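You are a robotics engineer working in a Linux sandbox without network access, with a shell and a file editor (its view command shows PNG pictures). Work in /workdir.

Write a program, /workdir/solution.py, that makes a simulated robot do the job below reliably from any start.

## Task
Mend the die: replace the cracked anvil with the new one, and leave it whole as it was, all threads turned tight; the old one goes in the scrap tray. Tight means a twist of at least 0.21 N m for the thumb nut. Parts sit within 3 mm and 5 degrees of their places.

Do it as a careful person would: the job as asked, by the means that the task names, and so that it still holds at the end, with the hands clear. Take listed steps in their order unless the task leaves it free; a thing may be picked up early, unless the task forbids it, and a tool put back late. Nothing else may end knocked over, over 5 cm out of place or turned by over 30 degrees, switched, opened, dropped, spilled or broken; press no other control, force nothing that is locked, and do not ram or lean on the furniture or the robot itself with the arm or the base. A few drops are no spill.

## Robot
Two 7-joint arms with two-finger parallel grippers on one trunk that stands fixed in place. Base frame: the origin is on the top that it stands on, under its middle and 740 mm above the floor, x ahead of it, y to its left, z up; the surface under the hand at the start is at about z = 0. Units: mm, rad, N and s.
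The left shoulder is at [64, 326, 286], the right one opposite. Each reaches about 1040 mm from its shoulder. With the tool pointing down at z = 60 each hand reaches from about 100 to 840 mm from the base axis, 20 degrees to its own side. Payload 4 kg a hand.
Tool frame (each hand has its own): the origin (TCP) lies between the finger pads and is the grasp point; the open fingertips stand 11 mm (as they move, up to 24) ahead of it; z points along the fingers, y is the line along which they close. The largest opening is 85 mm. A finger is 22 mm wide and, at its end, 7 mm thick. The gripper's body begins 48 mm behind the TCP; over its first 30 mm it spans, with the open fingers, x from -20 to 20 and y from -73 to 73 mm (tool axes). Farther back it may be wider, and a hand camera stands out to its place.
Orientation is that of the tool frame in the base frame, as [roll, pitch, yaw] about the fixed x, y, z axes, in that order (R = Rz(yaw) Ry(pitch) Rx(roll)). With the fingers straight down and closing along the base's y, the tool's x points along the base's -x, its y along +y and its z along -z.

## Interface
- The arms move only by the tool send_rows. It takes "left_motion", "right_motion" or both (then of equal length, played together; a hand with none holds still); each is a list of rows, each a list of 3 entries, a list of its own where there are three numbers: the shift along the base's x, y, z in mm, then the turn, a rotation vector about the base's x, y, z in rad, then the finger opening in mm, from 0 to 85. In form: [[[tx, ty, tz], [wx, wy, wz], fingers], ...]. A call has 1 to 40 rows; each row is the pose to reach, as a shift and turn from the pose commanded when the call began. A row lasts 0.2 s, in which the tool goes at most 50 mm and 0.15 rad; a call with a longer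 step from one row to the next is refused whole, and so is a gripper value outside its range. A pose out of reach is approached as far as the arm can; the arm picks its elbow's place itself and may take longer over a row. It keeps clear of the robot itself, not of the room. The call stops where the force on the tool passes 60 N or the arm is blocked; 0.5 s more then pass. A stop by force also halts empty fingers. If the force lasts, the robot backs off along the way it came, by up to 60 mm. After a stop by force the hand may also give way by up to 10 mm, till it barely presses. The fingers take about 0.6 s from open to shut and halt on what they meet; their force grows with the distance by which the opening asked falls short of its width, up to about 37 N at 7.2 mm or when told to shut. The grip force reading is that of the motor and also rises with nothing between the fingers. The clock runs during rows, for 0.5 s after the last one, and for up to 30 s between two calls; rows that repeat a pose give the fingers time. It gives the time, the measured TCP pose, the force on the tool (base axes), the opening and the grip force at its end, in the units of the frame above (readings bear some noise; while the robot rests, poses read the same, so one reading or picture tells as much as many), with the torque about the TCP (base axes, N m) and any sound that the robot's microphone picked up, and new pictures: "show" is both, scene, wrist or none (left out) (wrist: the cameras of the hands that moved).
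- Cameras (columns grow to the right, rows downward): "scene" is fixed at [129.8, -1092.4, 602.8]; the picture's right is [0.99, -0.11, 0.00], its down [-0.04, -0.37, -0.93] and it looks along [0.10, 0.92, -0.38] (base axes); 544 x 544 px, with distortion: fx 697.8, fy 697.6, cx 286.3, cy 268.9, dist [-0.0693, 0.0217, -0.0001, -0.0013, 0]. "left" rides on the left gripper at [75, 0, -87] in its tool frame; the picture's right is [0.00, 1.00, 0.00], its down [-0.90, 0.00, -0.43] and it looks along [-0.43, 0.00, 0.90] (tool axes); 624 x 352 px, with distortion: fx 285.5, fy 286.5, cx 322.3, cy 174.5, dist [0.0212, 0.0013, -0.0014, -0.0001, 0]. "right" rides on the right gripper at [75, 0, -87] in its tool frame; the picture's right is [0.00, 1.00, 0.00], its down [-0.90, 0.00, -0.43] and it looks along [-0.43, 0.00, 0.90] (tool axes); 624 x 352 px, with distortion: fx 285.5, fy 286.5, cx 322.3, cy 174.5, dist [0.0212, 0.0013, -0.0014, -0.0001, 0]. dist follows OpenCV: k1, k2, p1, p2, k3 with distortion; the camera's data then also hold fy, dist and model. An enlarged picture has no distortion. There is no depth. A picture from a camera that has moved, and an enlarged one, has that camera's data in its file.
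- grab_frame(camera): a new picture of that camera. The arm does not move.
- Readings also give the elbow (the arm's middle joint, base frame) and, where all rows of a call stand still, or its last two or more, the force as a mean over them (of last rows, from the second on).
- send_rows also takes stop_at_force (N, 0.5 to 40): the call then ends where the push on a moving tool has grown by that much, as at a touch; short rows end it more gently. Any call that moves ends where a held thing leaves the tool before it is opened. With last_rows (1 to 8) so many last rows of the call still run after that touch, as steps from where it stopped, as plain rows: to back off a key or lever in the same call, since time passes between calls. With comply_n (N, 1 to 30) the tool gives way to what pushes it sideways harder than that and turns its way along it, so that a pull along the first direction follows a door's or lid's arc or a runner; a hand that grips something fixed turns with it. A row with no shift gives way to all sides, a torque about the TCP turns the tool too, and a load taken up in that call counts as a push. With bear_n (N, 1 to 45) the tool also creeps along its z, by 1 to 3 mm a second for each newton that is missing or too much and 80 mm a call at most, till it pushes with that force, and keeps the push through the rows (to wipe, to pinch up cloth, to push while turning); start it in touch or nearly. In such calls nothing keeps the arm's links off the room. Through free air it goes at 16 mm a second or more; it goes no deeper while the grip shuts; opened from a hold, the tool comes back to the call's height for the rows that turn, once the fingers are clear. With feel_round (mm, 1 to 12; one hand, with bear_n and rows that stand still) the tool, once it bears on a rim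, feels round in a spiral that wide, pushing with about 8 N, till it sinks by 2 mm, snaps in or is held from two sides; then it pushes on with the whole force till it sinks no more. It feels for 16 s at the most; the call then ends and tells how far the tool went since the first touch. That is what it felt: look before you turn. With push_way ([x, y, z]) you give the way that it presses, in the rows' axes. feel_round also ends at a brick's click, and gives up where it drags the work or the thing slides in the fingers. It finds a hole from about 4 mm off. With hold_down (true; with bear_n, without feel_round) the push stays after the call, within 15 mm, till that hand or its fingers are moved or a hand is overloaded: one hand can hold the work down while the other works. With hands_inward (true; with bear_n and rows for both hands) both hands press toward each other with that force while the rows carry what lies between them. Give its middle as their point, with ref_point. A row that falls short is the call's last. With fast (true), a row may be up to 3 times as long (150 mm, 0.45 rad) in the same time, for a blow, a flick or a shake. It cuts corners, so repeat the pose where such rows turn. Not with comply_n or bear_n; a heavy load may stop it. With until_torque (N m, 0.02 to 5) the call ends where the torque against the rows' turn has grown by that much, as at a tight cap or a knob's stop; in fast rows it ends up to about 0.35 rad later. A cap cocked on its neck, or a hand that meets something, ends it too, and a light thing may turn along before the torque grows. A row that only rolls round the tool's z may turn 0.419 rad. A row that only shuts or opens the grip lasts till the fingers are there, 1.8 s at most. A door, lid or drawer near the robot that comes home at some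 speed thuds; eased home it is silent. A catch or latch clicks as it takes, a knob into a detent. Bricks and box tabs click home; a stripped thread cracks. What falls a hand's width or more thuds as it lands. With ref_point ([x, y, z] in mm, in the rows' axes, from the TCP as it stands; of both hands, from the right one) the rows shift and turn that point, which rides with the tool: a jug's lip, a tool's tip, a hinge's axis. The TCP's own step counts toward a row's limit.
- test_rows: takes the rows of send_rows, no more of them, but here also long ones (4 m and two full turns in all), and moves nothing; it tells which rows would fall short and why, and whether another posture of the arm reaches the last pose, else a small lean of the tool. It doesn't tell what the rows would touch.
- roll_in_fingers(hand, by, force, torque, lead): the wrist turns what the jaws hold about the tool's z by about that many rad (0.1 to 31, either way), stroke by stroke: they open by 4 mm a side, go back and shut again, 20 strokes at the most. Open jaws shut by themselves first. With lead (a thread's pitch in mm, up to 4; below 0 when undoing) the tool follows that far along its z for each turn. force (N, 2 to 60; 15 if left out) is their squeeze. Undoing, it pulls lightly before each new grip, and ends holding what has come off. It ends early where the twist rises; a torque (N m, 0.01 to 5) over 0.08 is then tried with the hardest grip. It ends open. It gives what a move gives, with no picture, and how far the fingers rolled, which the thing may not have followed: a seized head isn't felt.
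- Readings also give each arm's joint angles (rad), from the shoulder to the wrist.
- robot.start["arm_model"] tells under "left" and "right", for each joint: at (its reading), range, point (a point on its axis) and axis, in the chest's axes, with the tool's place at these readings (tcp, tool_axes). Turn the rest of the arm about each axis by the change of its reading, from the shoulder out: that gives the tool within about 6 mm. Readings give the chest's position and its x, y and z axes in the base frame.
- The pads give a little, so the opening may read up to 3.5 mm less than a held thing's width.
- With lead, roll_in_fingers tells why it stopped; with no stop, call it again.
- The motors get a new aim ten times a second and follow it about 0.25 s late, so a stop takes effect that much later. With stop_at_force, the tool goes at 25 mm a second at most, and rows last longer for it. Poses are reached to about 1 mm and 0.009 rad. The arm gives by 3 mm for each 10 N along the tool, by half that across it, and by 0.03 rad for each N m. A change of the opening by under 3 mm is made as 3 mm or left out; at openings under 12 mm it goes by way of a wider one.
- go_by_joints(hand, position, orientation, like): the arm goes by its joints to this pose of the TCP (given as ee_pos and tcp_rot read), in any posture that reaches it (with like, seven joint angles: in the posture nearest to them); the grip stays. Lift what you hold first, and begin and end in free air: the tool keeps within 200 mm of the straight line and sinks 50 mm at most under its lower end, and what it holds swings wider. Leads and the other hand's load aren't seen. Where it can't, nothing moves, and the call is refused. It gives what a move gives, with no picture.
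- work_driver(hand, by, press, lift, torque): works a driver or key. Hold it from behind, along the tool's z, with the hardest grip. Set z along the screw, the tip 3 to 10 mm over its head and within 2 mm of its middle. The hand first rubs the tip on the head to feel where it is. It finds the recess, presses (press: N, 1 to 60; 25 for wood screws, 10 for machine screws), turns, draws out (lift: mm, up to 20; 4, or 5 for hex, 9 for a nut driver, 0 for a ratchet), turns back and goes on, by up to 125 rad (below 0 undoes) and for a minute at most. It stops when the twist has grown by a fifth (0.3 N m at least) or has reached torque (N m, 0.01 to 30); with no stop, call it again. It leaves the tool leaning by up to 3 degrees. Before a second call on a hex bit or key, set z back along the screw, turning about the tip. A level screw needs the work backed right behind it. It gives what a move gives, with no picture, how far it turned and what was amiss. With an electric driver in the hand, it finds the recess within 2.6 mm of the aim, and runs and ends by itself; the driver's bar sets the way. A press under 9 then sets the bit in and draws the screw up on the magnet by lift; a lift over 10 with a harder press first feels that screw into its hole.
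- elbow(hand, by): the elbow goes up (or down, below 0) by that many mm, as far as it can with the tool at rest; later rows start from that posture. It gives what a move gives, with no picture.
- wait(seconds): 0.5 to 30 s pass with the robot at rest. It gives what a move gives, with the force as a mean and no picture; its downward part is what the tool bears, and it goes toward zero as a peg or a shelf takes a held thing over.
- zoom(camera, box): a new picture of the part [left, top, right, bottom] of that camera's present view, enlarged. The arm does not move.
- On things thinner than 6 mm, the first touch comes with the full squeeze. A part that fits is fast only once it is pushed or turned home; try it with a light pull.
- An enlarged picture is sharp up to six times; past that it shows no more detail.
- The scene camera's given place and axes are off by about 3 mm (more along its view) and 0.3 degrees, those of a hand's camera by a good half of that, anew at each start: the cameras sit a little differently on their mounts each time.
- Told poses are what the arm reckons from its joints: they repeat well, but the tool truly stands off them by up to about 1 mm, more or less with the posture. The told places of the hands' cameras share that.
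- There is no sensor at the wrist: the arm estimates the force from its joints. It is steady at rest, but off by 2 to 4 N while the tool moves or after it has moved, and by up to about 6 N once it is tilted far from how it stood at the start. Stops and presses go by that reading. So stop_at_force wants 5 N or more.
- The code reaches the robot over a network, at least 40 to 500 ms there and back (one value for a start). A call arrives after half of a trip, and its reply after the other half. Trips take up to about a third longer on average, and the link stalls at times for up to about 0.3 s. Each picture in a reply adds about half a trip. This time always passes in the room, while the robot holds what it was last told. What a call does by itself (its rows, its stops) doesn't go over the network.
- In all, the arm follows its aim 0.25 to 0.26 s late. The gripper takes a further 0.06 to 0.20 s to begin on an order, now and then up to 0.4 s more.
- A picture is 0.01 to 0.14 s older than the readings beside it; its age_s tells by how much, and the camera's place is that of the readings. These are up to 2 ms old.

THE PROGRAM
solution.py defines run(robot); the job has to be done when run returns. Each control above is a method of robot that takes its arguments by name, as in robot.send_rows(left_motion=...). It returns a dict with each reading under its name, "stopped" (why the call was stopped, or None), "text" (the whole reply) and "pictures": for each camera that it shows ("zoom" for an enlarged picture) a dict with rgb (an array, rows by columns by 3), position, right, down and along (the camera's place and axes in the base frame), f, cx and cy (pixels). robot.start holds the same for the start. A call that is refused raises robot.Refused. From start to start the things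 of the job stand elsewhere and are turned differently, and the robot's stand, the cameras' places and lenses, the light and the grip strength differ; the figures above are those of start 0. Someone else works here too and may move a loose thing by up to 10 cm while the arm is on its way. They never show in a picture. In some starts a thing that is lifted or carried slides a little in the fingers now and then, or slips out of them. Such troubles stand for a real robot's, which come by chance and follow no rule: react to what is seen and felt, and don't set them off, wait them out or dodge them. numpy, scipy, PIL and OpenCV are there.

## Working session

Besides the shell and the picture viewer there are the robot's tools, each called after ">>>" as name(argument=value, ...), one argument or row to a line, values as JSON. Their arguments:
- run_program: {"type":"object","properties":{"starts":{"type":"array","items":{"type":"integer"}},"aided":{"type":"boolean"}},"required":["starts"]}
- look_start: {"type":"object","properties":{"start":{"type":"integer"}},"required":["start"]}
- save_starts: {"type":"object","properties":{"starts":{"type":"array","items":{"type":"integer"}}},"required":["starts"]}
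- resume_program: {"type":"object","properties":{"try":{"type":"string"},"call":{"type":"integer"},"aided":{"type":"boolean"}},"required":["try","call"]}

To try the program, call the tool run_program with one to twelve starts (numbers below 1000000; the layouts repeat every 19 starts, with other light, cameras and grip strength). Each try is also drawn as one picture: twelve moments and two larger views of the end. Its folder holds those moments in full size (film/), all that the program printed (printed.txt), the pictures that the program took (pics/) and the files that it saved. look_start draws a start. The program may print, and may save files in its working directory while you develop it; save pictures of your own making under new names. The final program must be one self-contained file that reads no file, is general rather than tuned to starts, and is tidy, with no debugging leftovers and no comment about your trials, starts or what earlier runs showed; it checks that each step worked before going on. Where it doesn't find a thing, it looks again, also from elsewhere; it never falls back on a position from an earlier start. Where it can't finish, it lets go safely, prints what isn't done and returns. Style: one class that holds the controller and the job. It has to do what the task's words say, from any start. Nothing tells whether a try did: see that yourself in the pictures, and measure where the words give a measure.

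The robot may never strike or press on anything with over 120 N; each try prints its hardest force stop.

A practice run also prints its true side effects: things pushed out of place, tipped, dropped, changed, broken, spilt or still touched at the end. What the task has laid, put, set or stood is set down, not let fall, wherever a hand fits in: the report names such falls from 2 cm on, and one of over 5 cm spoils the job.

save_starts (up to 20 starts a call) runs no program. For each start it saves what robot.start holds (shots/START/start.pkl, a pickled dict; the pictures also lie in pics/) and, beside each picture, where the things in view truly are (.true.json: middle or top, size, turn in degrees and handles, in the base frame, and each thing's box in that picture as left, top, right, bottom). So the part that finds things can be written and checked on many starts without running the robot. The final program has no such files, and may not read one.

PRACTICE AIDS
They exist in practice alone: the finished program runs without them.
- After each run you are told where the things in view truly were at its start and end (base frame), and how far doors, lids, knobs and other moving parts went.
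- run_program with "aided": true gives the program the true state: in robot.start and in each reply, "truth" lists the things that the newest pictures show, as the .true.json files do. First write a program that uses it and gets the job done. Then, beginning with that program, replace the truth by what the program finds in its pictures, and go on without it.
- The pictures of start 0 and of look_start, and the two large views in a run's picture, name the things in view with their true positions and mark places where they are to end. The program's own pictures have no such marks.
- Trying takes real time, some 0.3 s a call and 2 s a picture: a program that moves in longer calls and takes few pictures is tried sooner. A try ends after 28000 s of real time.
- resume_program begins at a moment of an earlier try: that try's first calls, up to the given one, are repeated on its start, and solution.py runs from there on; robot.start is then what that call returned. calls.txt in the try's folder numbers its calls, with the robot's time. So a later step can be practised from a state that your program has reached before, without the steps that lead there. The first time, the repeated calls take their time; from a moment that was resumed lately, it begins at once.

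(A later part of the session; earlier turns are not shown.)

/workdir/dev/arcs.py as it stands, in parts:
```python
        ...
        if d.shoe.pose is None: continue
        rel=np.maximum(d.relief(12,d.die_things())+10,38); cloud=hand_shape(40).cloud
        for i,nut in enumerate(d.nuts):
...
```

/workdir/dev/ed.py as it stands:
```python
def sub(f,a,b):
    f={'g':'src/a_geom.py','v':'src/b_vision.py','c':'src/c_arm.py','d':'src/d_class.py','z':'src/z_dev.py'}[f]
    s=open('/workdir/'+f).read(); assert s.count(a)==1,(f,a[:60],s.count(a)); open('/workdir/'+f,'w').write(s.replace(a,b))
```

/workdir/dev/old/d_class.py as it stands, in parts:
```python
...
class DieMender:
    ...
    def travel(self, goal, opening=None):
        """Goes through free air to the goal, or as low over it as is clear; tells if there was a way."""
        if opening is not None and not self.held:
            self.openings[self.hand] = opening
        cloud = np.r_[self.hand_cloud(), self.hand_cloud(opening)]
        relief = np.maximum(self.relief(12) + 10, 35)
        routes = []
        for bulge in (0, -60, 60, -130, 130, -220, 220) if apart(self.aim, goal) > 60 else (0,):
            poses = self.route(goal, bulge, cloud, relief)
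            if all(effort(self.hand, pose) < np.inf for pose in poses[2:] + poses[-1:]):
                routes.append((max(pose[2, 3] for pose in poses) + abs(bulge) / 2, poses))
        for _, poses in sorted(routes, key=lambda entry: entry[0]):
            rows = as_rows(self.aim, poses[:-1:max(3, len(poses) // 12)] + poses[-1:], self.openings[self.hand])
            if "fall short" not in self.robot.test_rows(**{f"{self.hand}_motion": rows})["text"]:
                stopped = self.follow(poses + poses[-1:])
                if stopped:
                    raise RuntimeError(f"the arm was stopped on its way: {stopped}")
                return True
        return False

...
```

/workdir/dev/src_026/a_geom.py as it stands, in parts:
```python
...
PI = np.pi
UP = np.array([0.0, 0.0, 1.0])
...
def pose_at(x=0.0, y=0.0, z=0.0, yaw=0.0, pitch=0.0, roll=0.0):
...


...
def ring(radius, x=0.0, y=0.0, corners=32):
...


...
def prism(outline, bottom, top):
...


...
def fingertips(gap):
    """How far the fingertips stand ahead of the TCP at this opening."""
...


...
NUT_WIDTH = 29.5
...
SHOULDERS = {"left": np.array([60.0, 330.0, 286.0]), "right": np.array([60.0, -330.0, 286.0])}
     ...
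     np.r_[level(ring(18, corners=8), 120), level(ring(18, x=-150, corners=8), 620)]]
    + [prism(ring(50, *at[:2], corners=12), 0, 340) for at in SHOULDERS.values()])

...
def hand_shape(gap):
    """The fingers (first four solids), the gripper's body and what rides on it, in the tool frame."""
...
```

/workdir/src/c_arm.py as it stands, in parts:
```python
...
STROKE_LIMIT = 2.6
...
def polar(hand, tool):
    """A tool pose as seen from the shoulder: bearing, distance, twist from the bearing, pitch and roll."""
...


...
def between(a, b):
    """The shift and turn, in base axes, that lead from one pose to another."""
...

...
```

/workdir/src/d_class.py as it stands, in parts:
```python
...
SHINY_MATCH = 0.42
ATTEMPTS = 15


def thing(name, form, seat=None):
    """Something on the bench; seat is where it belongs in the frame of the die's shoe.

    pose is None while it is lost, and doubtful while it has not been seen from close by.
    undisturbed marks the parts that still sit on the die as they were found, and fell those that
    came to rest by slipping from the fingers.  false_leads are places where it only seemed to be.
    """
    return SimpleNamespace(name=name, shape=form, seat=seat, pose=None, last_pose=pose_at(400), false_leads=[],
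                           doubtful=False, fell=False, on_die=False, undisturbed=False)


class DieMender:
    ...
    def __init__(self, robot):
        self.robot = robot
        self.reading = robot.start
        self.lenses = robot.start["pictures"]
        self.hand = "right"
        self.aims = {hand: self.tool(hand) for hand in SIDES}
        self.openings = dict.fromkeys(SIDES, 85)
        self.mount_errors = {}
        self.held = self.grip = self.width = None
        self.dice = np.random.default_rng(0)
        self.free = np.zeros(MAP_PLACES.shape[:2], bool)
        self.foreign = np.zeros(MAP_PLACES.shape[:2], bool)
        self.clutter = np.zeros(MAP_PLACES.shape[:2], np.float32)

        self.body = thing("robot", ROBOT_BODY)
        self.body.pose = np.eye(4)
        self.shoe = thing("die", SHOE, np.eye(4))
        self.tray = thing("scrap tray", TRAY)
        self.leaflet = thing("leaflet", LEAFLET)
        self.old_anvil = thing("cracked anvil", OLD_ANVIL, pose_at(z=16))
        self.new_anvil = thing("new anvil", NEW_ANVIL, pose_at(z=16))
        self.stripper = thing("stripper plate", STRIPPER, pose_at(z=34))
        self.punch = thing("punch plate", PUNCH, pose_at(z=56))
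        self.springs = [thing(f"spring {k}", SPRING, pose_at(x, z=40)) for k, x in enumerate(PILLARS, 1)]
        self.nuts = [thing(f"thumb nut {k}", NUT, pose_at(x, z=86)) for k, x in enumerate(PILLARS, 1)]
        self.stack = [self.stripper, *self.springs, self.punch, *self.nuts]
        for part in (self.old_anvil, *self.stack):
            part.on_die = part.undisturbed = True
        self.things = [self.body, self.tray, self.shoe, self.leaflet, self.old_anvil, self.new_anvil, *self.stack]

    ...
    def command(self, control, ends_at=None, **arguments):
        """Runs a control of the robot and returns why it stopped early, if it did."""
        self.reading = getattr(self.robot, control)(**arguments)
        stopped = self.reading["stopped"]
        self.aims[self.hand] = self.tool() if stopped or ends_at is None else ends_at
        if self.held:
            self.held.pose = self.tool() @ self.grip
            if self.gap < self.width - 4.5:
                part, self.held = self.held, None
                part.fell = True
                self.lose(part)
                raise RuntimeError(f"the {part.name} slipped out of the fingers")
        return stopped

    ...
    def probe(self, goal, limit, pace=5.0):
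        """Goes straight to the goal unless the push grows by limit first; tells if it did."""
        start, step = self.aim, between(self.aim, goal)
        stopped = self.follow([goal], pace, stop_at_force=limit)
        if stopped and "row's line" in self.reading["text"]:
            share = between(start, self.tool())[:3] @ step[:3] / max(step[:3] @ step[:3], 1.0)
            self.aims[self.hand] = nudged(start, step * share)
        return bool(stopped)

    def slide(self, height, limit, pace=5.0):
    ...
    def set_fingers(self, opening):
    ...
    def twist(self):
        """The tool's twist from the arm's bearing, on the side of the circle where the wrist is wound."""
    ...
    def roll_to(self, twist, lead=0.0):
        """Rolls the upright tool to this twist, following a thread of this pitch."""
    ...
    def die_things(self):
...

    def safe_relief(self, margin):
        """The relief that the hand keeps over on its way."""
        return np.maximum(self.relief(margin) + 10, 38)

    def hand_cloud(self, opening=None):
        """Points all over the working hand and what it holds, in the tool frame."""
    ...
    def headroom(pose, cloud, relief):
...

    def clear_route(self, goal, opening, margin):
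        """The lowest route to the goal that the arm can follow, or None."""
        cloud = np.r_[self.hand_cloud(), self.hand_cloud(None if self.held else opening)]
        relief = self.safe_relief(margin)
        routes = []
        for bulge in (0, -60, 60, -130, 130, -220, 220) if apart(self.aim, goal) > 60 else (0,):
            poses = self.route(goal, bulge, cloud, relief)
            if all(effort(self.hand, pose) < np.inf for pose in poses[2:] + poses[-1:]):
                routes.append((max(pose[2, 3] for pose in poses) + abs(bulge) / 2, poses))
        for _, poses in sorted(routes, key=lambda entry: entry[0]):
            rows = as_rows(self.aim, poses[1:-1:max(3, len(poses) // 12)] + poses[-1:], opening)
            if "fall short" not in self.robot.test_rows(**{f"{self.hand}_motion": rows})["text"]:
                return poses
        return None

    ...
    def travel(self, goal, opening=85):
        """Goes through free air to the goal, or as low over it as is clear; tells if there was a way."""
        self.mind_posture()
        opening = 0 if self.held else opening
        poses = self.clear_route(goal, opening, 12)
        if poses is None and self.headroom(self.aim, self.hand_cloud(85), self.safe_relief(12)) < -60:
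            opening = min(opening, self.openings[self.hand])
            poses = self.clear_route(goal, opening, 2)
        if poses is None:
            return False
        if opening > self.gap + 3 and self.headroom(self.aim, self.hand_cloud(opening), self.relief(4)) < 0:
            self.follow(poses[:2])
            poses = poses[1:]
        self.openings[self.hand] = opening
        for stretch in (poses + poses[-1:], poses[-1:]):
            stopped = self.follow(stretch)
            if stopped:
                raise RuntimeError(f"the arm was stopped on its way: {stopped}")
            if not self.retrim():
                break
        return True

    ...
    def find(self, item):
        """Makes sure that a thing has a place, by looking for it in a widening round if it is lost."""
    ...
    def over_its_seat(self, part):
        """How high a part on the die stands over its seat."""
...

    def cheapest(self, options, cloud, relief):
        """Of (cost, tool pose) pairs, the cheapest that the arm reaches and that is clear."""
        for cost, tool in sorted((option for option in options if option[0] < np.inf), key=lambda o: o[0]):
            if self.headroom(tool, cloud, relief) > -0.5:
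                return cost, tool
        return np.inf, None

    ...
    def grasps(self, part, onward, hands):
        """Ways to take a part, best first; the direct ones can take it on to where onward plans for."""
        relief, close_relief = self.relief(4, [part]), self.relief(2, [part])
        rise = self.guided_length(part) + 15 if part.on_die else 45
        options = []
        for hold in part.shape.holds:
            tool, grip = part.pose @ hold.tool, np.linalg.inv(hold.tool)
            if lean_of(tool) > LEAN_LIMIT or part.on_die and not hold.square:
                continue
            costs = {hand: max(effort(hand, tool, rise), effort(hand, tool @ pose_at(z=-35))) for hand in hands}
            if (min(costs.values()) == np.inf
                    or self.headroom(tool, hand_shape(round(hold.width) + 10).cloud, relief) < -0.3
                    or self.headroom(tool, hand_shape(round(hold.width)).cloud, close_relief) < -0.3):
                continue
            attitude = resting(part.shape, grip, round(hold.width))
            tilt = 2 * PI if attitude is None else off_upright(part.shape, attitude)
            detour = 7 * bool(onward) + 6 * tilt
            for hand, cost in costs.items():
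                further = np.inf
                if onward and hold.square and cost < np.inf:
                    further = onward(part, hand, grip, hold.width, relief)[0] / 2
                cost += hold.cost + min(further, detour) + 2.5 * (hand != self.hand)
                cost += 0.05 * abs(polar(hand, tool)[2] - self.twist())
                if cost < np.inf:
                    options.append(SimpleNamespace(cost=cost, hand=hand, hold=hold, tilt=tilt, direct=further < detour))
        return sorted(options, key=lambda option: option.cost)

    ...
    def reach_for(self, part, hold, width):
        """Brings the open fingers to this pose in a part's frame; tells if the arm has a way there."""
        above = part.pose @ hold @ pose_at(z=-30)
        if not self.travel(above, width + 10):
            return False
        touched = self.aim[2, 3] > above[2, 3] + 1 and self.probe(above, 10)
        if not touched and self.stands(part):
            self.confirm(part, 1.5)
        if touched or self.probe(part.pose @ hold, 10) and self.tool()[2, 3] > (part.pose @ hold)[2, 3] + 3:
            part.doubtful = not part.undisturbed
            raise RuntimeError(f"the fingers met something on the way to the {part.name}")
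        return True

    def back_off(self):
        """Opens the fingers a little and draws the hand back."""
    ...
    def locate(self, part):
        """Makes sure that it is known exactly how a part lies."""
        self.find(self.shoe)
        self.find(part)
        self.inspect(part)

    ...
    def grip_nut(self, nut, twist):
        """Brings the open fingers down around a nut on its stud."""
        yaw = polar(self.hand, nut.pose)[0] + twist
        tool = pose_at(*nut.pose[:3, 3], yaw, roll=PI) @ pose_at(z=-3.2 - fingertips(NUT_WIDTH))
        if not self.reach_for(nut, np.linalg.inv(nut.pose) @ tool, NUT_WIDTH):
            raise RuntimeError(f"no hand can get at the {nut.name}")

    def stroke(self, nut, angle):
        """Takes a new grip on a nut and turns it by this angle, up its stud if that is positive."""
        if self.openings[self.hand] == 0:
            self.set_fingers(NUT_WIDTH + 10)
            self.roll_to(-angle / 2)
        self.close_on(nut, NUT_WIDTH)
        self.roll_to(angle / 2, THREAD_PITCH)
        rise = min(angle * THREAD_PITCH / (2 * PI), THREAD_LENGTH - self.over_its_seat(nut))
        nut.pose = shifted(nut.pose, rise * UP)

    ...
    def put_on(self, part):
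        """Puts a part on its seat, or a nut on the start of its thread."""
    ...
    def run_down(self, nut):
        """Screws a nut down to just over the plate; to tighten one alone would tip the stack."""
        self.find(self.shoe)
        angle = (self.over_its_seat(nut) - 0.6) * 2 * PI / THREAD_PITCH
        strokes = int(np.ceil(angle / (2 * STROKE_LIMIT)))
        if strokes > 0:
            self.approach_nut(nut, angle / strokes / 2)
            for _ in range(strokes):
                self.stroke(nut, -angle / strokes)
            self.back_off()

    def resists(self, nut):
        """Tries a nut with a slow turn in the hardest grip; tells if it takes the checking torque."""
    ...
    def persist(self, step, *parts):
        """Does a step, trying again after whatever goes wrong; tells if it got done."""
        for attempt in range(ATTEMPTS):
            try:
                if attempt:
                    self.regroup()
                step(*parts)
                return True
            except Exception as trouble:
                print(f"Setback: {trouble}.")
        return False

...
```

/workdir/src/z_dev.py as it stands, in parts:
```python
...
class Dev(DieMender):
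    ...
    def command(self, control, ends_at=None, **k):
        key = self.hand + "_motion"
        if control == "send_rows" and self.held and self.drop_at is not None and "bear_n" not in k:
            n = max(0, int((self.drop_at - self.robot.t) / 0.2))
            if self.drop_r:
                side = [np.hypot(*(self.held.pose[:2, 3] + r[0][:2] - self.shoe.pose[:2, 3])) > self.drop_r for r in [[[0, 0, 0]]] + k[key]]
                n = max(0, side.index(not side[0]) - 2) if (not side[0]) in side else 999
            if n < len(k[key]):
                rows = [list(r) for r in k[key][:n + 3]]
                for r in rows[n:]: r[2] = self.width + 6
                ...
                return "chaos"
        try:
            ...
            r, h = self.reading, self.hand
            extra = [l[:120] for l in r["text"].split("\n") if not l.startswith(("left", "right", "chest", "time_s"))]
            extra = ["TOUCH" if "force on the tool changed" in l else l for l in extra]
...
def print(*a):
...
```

```bash
cd /workdir && cat > /tmp/e.py <<'E'
exec(open('/workdir/dev/ed.py').read())
sub('g','''    + [prism(ring(50, *at[:2], corners=12), 0, 340) for at in SHOULDERS.values()])''',
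'''    + [prism(ring(radius, *at[:2], corners=12), bottom, 340)
       for at in SHOULDERS.values() for radius, bottom in ((50, 0), (76, 230))])''')
sub('d','''    def safe_relief(self, margin):
        """The relief that the hand keeps over on its way."""
        return np.maximum(self.relief(margin) + 10, 38)
''','''    def safe_relief(self, margin=12, ignore=()):
        """The relief that the hand keeps over on its way."""
        return np.maximum(self.relief(margin, ignore) + 10, 38)
''')
sub('d','''    def clear_route(self, goal, opening, margin):
        """The lowest route to the goal that the arm can follow, or None."""
        cloud = np.r_[self.hand_cloud(), self.hand_cloud(None if self.held else opening)]
        relief = self.safe_relief(margin)
''','''    def clear_route(self, goal, opening, relief):
        """The lowest route over the relief to the goal that the arm can follow, or None."""
        cloud = np.r_[self.hand_cloud(), self.hand_cloud(None if self.held else opening)]
''')
sub('d','''        poses = self.clear_route(goal, opening, 12)
        if poses is None and self.headroom(self.aim, self.hand_cloud(85), self.safe_relief(12)) < -60:
            opening = min(opening, self.openings[self.hand])
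            poses = self.clear_route(goal, opening, 2)
''','''        poses = self.clear_route(goal, opening, self.safe_relief())
        if poses is None and self.headroom(self.aim, self.hand_cloud(85), self.safe_relief()) < -60:
            opening = min(opening, self.openings[self.hand])
            poses = (self.clear_route(goal, opening, self.safe_relief(2))
                     or self.clear_route(goal, opening, self.safe_relief(2, [self.body])))
''')
sub('d','self.hand_cloud(85), self.safe_relief(12)\n','self.hand_cloud(85), self.safe_relief()\n')
sub('d','''        if touched or self.probe(part.pose @ hold, 10) and self.tool()[2, 3] > (part.pose @ hold)[2, 3] + 3:
            part.doubtful = not part.undisturbed
            raise RuntimeError(f"the fingers met something on the way to the {part.name}")
        return True
''','''        if touched or self.probe(part.pose @ hold, 10) and self.tool()[2, 3] > (part.pose @ hold)[2, 3] + 3:
            part.doubtful = not part.undisturbed
            raise RuntimeError(f"the fingers met something on the way to the {part.name}")
        return np.linalg.norm(between(self.tool(), part.pose @ hold)[:3]) < 6
''')
sub('d','''        self.aims[self.hand] = self.tool() if stopped or ends_at is None else ends_at
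''','''        arrived = not stopped and ends_at is not None and np.linalg.norm(between(self.tool(), ends_at)[:3]) < 12
        self.aims[self.hand] = ends_at if arrived else self.tool()
''')
sub('d','''        """Brings the open fingers down around a nut on its stud."""
        yaw = polar(self.hand, nut.pose)[0] + twist
        tool = pose_at(*nut.pose[:3, 3], yaw, roll=PI) @ pose_at(z=-3.2 - fingertips(NUT_WIDTH))
        if not self.reach_for(nut, np.linalg.inv(nut.pose) @ tool, NUT_WIDTH):
''','''        """Brings the open fingers down around a nut on its stud, as near to this twist as there is room for."""
        place, bearing = nut.pose[:3, 3] + (3.2 + fingertips(NUT_WIDTH)) * UP, polar(self.hand, nut.pose)[0]
        options = [(abs(turn - twist), pose_at(*place, bearing + turn, roll=PI))
                   for turn in (twist, *np.linspace(-STROKE_LIMIT, STROKE_LIMIT, 14))]
        _, tool = self.cheapest(options, hand_shape(40).cloud, self.relief(6, self.die_things(), clutter=False))
        if tool is None or not self.reach_for(nut, np.linalg.inv(nut.pose) @ tool, NUT_WIDTH):
''')
sub('d','''            self.set_fingers(NUT_WIDTH + 10)
            self.roll_to(-angle / 2)
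''','''            self.set_fingers(NUT_WIDTH + 10)
        self.roll_to(-angle / 2)
''')
sub('d','''        self.find(self.shoe)
        angle = (self.over_its_seat(nut) - 0.6)''','''        self.put_on(nut)
        angle = (self.over_its_seat(nut) - 0.6)''')
sub('d','''                self.stroke(nut, -angle / strokes)
            self.back_off()
''','''                self.stroke(nut, -angle / strokes)
            self.back_off()
        nut.undisturbed = True
''')
sub('d','''    undisturbed marks the parts that still sit on the die as they were found, and fell those that
    came to rest by slipping from the fingers.''','''    undisturbed marks the parts on the die that nothing can have moved, and fell those that came
    to rest by slipping from the fingers.''')
# whim
sub('d','''        self.dice = np.random.default_rng(0)
''','''        self.dice = np.random.default_rng(0)
        self.whim = np.zeros(3)
''')
sub('d','''    def cheapest(self, options, cloud, relief):
        """Of (cost, tool pose) pairs, the cheapest that the arm reaches and that is clear."""
        for cost, tool in sorted((option for option in options if option[0] < np.inf), key=lambda o: o[0]):
            if self.headroom(tool, cloud, relief) > -0.5:
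                return cost, tool
''','''    def cheapest(self, options, cloud, relief):
        """Of (cost, tool pose) pairs, the cheapest that the arm reaches and that is clear."""
        for cost, tool in sorted(options, key=lambda option: option[0] + self.whim @ option[1][:3, 0]):
            if cost < np.inf and self.headroom(tool, cloud, relief) > -0.5:
                return cost, tool
''')
sub('d','''                cost += 0.05 * abs(polar(hand, tool)[2] - self.twist())
''','''                cost += 0.05 * abs(polar(hand, tool)[2] - self.twist()) + self.whim @ tool[:3, 0]
''')
sub('d','''        """Does a step, trying again after whatever goes wrong; tells if it got done."""
        for attempt in range(ATTEMPTS):
''','''        """Does a step, trying again after whatever goes wrong; tells if it got done.

        So as not to repeat a failure, later attempts have a growing whim for which way the hand faces.
        """
        for attempt in range(ATTEMPTS):
            self.whim = 0.4 * max(0, attempt - 1) * pose_at(yaw=2.4 * attempt)[:3, 0]
''')
sub('z','''if not l.startswith(("left", "right", "chest", "time_s"))]''','''if not l.startswith(("left_", "right_", "chest", "time_s"))]''')
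E
python /tmp/e.py && sed -i 's/rel=np.maximum(d.relief(12,d.die_things())+10,38)/rel=d.relief(6,d.die_things(),clutter=False)/' dev/arcs.py && OMP_NUM_THREADS=1 python dev/arcs.py
```

```text
0 0r:ok 1r:ok
1 0r:ok 1r:ok
2 0l:ok 1l:ok 1r:ok
3 0r:ok 1r:ok
4 0r:..................X....X... 0r:.................XX....X... 0r:.................XX...XX... 0r:.................XXX..XX... 1r:ok
5 0r:............XXXXXXXXX...... 0r:............XXXXXXXXXX..... 1r:ok
6 0l:ok 1l:ok
7 0r:ok 1r:ok
8 0l:ok 1l:ok
9 0r:ok 1r:ok
10 0r:ok 1r:ok
11 0l:ok 1l:ok
12 0r:ok 1r:ok
13 0r:ok 1r:ok
14 0l:ok 1l:ok
15 0r:ok 1r:ok
16 0r:ok 1r:ok
17 0r:ok 1l:ok
18 0r:ok 1r:ok
```

```bash
cd /workdir && cat > solution.py <<'E'
import numpy as np
def run(robot):
    def go(rows, **k):
        r = robot.send_rows(right_motion=[[list(map(float,x)),[0,0,0],85] for x in rows], **k)
        print(np.round(r["right_ee_pos"]), r["stopped"], [l[:150] for l in r["text"].split("\n") if not l.startswith(("left_","right_","chest","time"))])
    go([[0,0,30*k] for k in range(1,21)])
    go([[0,0,0]]*2)
    go([[0,0,-20]]*3)
    go([[0,0,5*k] for k in range(1,21)], stop_at_force=10)
    go([[0,0,-20]]*3)
E
```

```text
(no output)
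```

>>> run_program(
  starts=[0],
  aided=true,
)

```text
start 0: the program ran to its end; ended at 8 s after 5 calls; force stops 0; side effects: none; picture: runs/031_start0/film.png
truly, at the start (base frame, mm): die shoe middle [253.0, 86.0, 50.0], turned -118.0 degrees; anvil middle [104.0, -27.0, 14.0], turned 45.0 degrees; stripper plate middle [253.0, 86.0, 37.0], turned -118.0 degrees; die spring middle [282.0, 141.0, 56.0], turned -118.0 degrees; die spring middle [224.0, 31.0, 56.0], turned -118.0 degrees; punch plate middle [253.0, 86.0, 71.0], turned -118.0 degrees; thumb nut middle [282.0, 141.0, 94.0], turned -118.0 degrees; thumb nut middle [224.0, 31.0, 94.0], turned -118.0 degrees; cracked anvil middle [253.0, 86.0, 29.0], turned -118.0 degrees; scrap tray inside top [309.0, -168.0, 4.0], turned -150.0 degrees; die leaflet middle [551.0, -49.0, 133.0], turned -80.0 degrees; scrap tray middle [309.0, -168.0, 14.0], turned -150.0 degrees; stripper rest middle [195.0, 270.0, 6.0], turned -90.0 degrees; card block middle [370.0, 450.0, 7.0], turned -178.0 degrees
truly, at the end (base frame, mm): die shoe middle [253.0, 86.0, 50.0], turned -118.0 degrees; anvil middle [104.0, -27.0, 14.0], turned 45.0 degrees; stripper plate middle [253.0, 86.0, 37.0], turned -118.0 degrees; die spring middle [282.0, 141.0, 56.0], turned -118.0 degrees; die spring middle [224.0, 31.0, 56.0], turned -118.0 degrees; punch plate middle [253.0, 86.0, 71.0], turned -118.0 degrees; thumb nut middle [282.0, 141.0, 94.0], turned -118.0 degrees; thumb nut middle [224.0, 31.0, 94.0], turned -118.0 degrees; cracked anvil middle [253.0, 86.0, 29.0], turned -118.0 degrees; scrap tray inside top [309.0, -168.0, 4.0], turned -150.0 degrees; stripper rest middle [195.0,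 270.0, 6.0], turned -90.0 degrees; card block middle [370.0, 450.0, 7.0], turned -178.0 degrees; die leaflet middle [551.0, -49.0, 133.0], turned -80.0 degrees
[ 438. -140.  514.] None ['right hand out of reach, approached as far as the arm can: row 8 (row 8: joint 6 at its end (1 is at the shoulder); short by 26.0 mm and 0.0 rad)', "right joints allow a turn about the tool's z of: [5.76, -0.524]"]
[ 438. -140.  514.] None ["right joints allow a turn about the tool's z of: [5.76, -0.524]"]
[ 437. -140.  494.] None ["right joints allow a turn about the tool's z of: [5.934, -0.524]"]
[ 438. -140.  518.] None ['right hand out of reach, approached as far as the arm can: row 6 (row 6: joint 6 at its end (1 is at the shoulder); short by 6.0 mm and 0.0 rad)', "right joints allow a turn about the tool's z of: [5.76, -0.349]"]
[ 438. -141.  498.] None ["right joints allow a turn about the tool's z of: [6.109, -0.349]"]
```

```bash
cd /workdir && cat > /tmp/e.py <<'E'
exec(open('/workdir/dev/ed.py').read())
sub('d','''        stopped = self.reading["stopped"]
        arrived = not stopped and ends_at is not None and np.linalg.norm(between(self.tool(), ends_at)[:3]) < 12
        self.aims[self.hand] = ends_at if arrived else self.tool()
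''','''        stopped = self.reading["stopped"] or (OUT_OF_REACH if OUT_OF_REACH in self.reading["text"] else None)
        self.aims[self.hand] = self.tool() if stopped or ends_at is None else ends_at
''')
sub('d','''        return bool(stopped)
''','''        return stopped not in (None, OUT_OF_REACH)
''')
sub('c','ATTEMPTS = 15\n','ATTEMPTS = 15\nOUT_OF_REACH = "out of reach"\n') if 'ATTEMPTS = 15' in open('/workdir/src/c_arm.py').read() else sub('d','ATTEMPTS = 15\n','ATTEMPTS = 15\nOUT_OF_REACH = "out of reach"\n')
sub('d','poses[1:-1:max(3, len(poses) // 12)] + poses[-1:]','poses[:-1:max(3, len(poses) // 12)] + poses[-1:]')
sub('z','''if not l.startswith(("left_", "right_", "chest", "time_s"))]''','''if not l.startswith(("left_", "right_", "chest", "time_s")) and "joints allow" not in l]''')
E
python /tmp/e.py; grep -n "self.follow(\|self.send(" src/d_class.py; dev/build.sh dev '{}'
```

```text
102:            stopped = self.send(as_rows(self.aim, batch, self.openings[self.hand]), batch[-1], **options)
110:        stopped = self.follow([goal], pace, stop_at_force=limit)
122:        self.follow([self.aim])
137:        stopped = self.send(rows, nudged(self.aim, step))
203:        self.follow([shifted(self.aim, max(0, 420 - self.aim[2, 3]) * UP)])
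233:            self.follow(poses[:2])
237:            stopped = self.follow(stretch)
512:                self.follow([shifted(self.aim, [0, shift * SIDES[self.hand], 0])])
989:                self.follow([start], 2)
999:        self.follow([shifted(tool, (entry + 10) * UP), shifted(tool, (entry + 4) * UP)], 6)
1019:                self.send([[[0, 0, 0], [0, 0, 0], 0]] * 2, None, bear_n=8, feel_round=4)
1106:        return "torque grew" in (self.send(rows, None, until_torque=CHECKING_TORQUE) or "")
1977 ../solution.py
```

```bash
cd /workdir && ls && ls runs | tail -5 && wc -l src/*.py && cat dev/build.sh && cat dev/sm.sh
```

```text
__pycache__
dev
pics
runs
shots
solution.py
src
start0
029_start108
029_start109
030_start100
030_start108
031_start0
   284 src/a_geom.py
   230 src/b_vision.py
   125 src/c_arm.py
  1183 src/d_class.py
   155 src/z_dev.py
  1977 total
#!/bin/bash
# build.sh dev|final ['{cfg json}']
cd /workdir/src
echo "${2:-{\}}" > ../dev/cfg.json
if [ "$1" = final ]; then cat a_geom.py b_vision.py c_arm.py d_class.py > ../solution.py
else cat a_geom.py b_vision.py c_arm.py d_class.py z_dev.py | sed "s|^CFG = json.load.*|CFG = json.loads('''$(cat ../dev/cfg.json)''')|" > ../solution.py; fi
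python -m py_compile ../solution.py && wc -l ../solution.py
#!/bin/bash
# sm.sh BATCH : per run, the drops (true rest pose z/tilt), inspections gone wrong and setbacks
python - "$1" <<'P'
import sys,glob,re
for d in sorted(glob.glob(f'/workdir/runs/{sys.argv[1]}_*')):
    out=[];step=0;last=None
    def add(x):
        global last
        if last!=step: out.append(f'\n  {step}:'); last=step
        out.append(x)
    L=open(d+'/log.txt').read().split('\n')
    for l in L:
        if l.startswith('STEP'): step=l.split()[1]
        elif l.startswith('CHAOS'): add('drop')
        elif l.startswith('SHOVE'): add('SHOVE'+re.search(r' (\d+)( left| right|$)',l)[1])
        elif l.startswith('INSP'):
            m=re.search(r'\[([^]]*)\] true\[([^]]*)\]',l)
            if m:
                a,b=[[float(x) for x in g.split(',')] for g in m.groups()]; e=sum((p-q)**2 for p,q in zip(a[:3],b[:3]))**.5
                dt=abs(a[4]-b[4]); dt=min(dt,abs(180-a[4]-b[4])) if 'spring' in l or 'stripper' in l else dt
                add(f'({a[4]:.0f}@{a[2]:.0f}'+(f' !{e:.0f}mm,true{b[4]:.0f}@{b[2]:.0f}' if e>3 or dt>8 else '')+')')
            else: add('(?)')
        elif l.startswith('PRINT Setback'):
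            t=re.sub(r'the |(thumb nut|spring) \d|cracked anvil|new anvil|\w+ plate|\.$','',l[15:]).replace('  ',' ').strip()
            add('slip' if 'slipped' in t else '<'+t[:45]+'>')
        elif re.match('REFUSED|Traceback|[A-Za-z]*Error|DRIFT',l): add(l[:70])
        elif l.startswith('PRINT'): add(l[6:40])
    s=' '.join(out).replace('drop slip','d'); s=re.sub(r'(<[^>]*> )\1+',r'\1.. ',s)
    print('==',d.split('_')[-1],L[-2][:30],'|'.join(x.strip()[:int(__import__("os").environ.get("W",330))] for x in s.split('\n')))
P
```

```bash
cd /workdir && cat src/c_arm.py
```

```text
# ---------------------------------------------------------------- arms and the map of the bench

TWIST_LIMIT = 2.8
STROKE_LIMIT = 2.6
LEAN_LIMIT = 0.92
CELL = 2.0
MAP_CORNER = np.array([-400.0, -1000.0])
MAP_PLACES = np.stack(np.meshgrid(np.arange(900), np.arange(1000)), axis=-1) * CELL + MAP_CORNER


def cells(points):
    return (points[..., :2] - MAP_CORNER) / CELL


def inset(mask):
    """How far each place of the map lies inside the mask."""
    return cv2.distanceTransform(cv2.medianBlur(mask.view(np.uint8), 5), cv2.DIST_L2, 5) * CELL


def on_map(view, mask, height):
    """Which places of the map, at this height, lie in the masked part of the view."""
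    eye = view.camera[:3, 3]
    near = np.hypot(*(MAP_PLACES - eye[:2]).T).T < 2.2 * (eye[2] - height)
    near[near] = sample(mask, project(view, level(MAP_PLACES[near], height)))
    return near


def polar(hand, tool):
    """A tool pose as seen from the shoulder: bearing, distance, twist from the bearing, pitch and roll."""
    x, y = tool[:2, 3] - SHOULDERS[hand][:2]
    bearing = np.arctan2(y, x)
    roll = np.arctan2(-tool[2, 1], -tool[2, 2])
    return np.array([bearing, np.hypot(x, y), wrap(yaw_of(tool) - bearing), pitch_of(tool), roll])


def from_polar(hand, bearing, distance, twist, pitch=0.0, roll=0.0):
    x, y = SHOULDERS[hand][:2] + distance * np.array([np.cos(bearing), np.sin(bearing)])
    return pose_at(x, y, 0, bearing + twist, pitch, PI + roll)


def out_of_the_way(hand, distance=390):
    """A tool pose high up on the hand's own side."""
    return shifted(from_polar(hand, -0.5 * SIDES[hand], distance, 0), 440 * UP)


def lean_of(tool):
    return PI - tilt_of(tool)


def plain_posture(hand, tool):
    """The arm for a tool pose, with its elbow as high as it goes.

    Gives the distance from shoulder to wrist, the elbow's height, and how far the tool points
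    along the forearm and down from it.
    """
    wrist = tool[:3, 3] - WRIST_TO_TCP * tool[:3, 2]
    span = wrist - SHOULDERS[hand]
    stretch = np.linalg.norm(span)
    at_wrist = np.arccos(np.clip((FOREARM ** 2 + stretch ** 2 - UPPER_ARM ** 2) / (2 * FOREARM * stretch), -1, 1))
    slope = np.arcsin(span[2] / stretch) - at_wrist
    outward, upward = tool[:2, 2] @ span[:2] / np.linalg.norm(span[:2]), tool[2, 2]
    cos, sin = np.cos(slope), np.sin(slope)
    return stretch, wrist[2] - FOREARM * sin, cos * outward + sin * upward, sin * outward - cos * upward


def effort(hand, tool, rise=0.0):
    """How awkward a tool pose, and that much over it, is for the arm; infinite where it is out of reach.

    A wrist that is stretched straight counts as out of reach, since it may flip over.
    """
    stretch, _, along, down = plain_posture(hand, tool)
    bearing, _, twist, _, _ = polar(hand, tool)
    if not 262 < stretch < 726 or abs(twist) > TWIST_LIMIT or abs(bearing) > 2.6 or along < -0.41 or down < 0.1:
        return np.inf
    cost = (max(0, stretch - 620) + max(0, 340 - stretch)) / 50 + 5 * lean_of(tool) + 0.1 * abs(twist)
    return max(cost, effort(hand, shifted(tool, rise * UP))) if rise else cost


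def off_upright(form, pose):
    """By how much a shape in this pose has to be turned to stand right."""
    return min(tilt_of(pose), PI - tilt_of(pose)) if form.reversible else tilt_of(pose)


def resting(form, grip, width):
    """The attitude nearest to upright in which a shape that is held thus can be stood on the bench."""
    tool = np.linalg.inv(grip)
    axis = np.cross(UP, tool[:3, 2])
    for tilt in form.rests:
        turn = tilt * axis / max(np.linalg.norm(axis), 1e-9)
        attitude = standing(form, nudged(np.eye(4), np.r_[0, 0, 0, turn]))
        lowest = min(apply(attitude @ tool, hand_shape(gap).corners)[:, 2].min() for gap in (width, width + 10))
        settles = 0 < tilt < 1
        if lean_of(attitude @ tool) < LEAN_LIMIT + 0.15 * settles and lowest > 0 and not (settles and width > 20):
            return attitude
    return None


def taut(heights):
    """The heights of a string pulled tight over these."""
    held = []
    for k, height in enumerate(heights):
        while len(held) > 1 and ((heights[held[-1]] - heights[held[-2]]) * (k - held[-2])
                                 <= (height - heights[held[-2]]) * (held[-1] - held[-2])):
            held.pop()
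        held.append(k)
    return np.interp(range(len(heights)), held, heights[held])


def between(a, b):
    """The shift and turn, in base axes, that lead from one pose to another."""
    return np.r_[b[:3, 3] - a[:3, 3], Rotation.from_matrix(b[:3, :3] @ a[:3, :3].T).as_rotvec()]


def as_rows(start, poses, opening):
    """Rows for the robot that lead through the poses, with the turn carried on past half a circle."""
    rows, last = [], np.zeros(3)
    for pose in poses:
        step = between(start, pose)
        turn = step[3:]
        other_way = turn * (1 - 2 * PI / max(np.linalg.norm(turn), 1e-9))
        last = min(turn, other_way, key=lambda way: np.linalg.norm(way - last)) if last @ last > 4 else turn
        rows.append([step[:3].tolist(), last.tolist(), float(opening)])
    return rows
```

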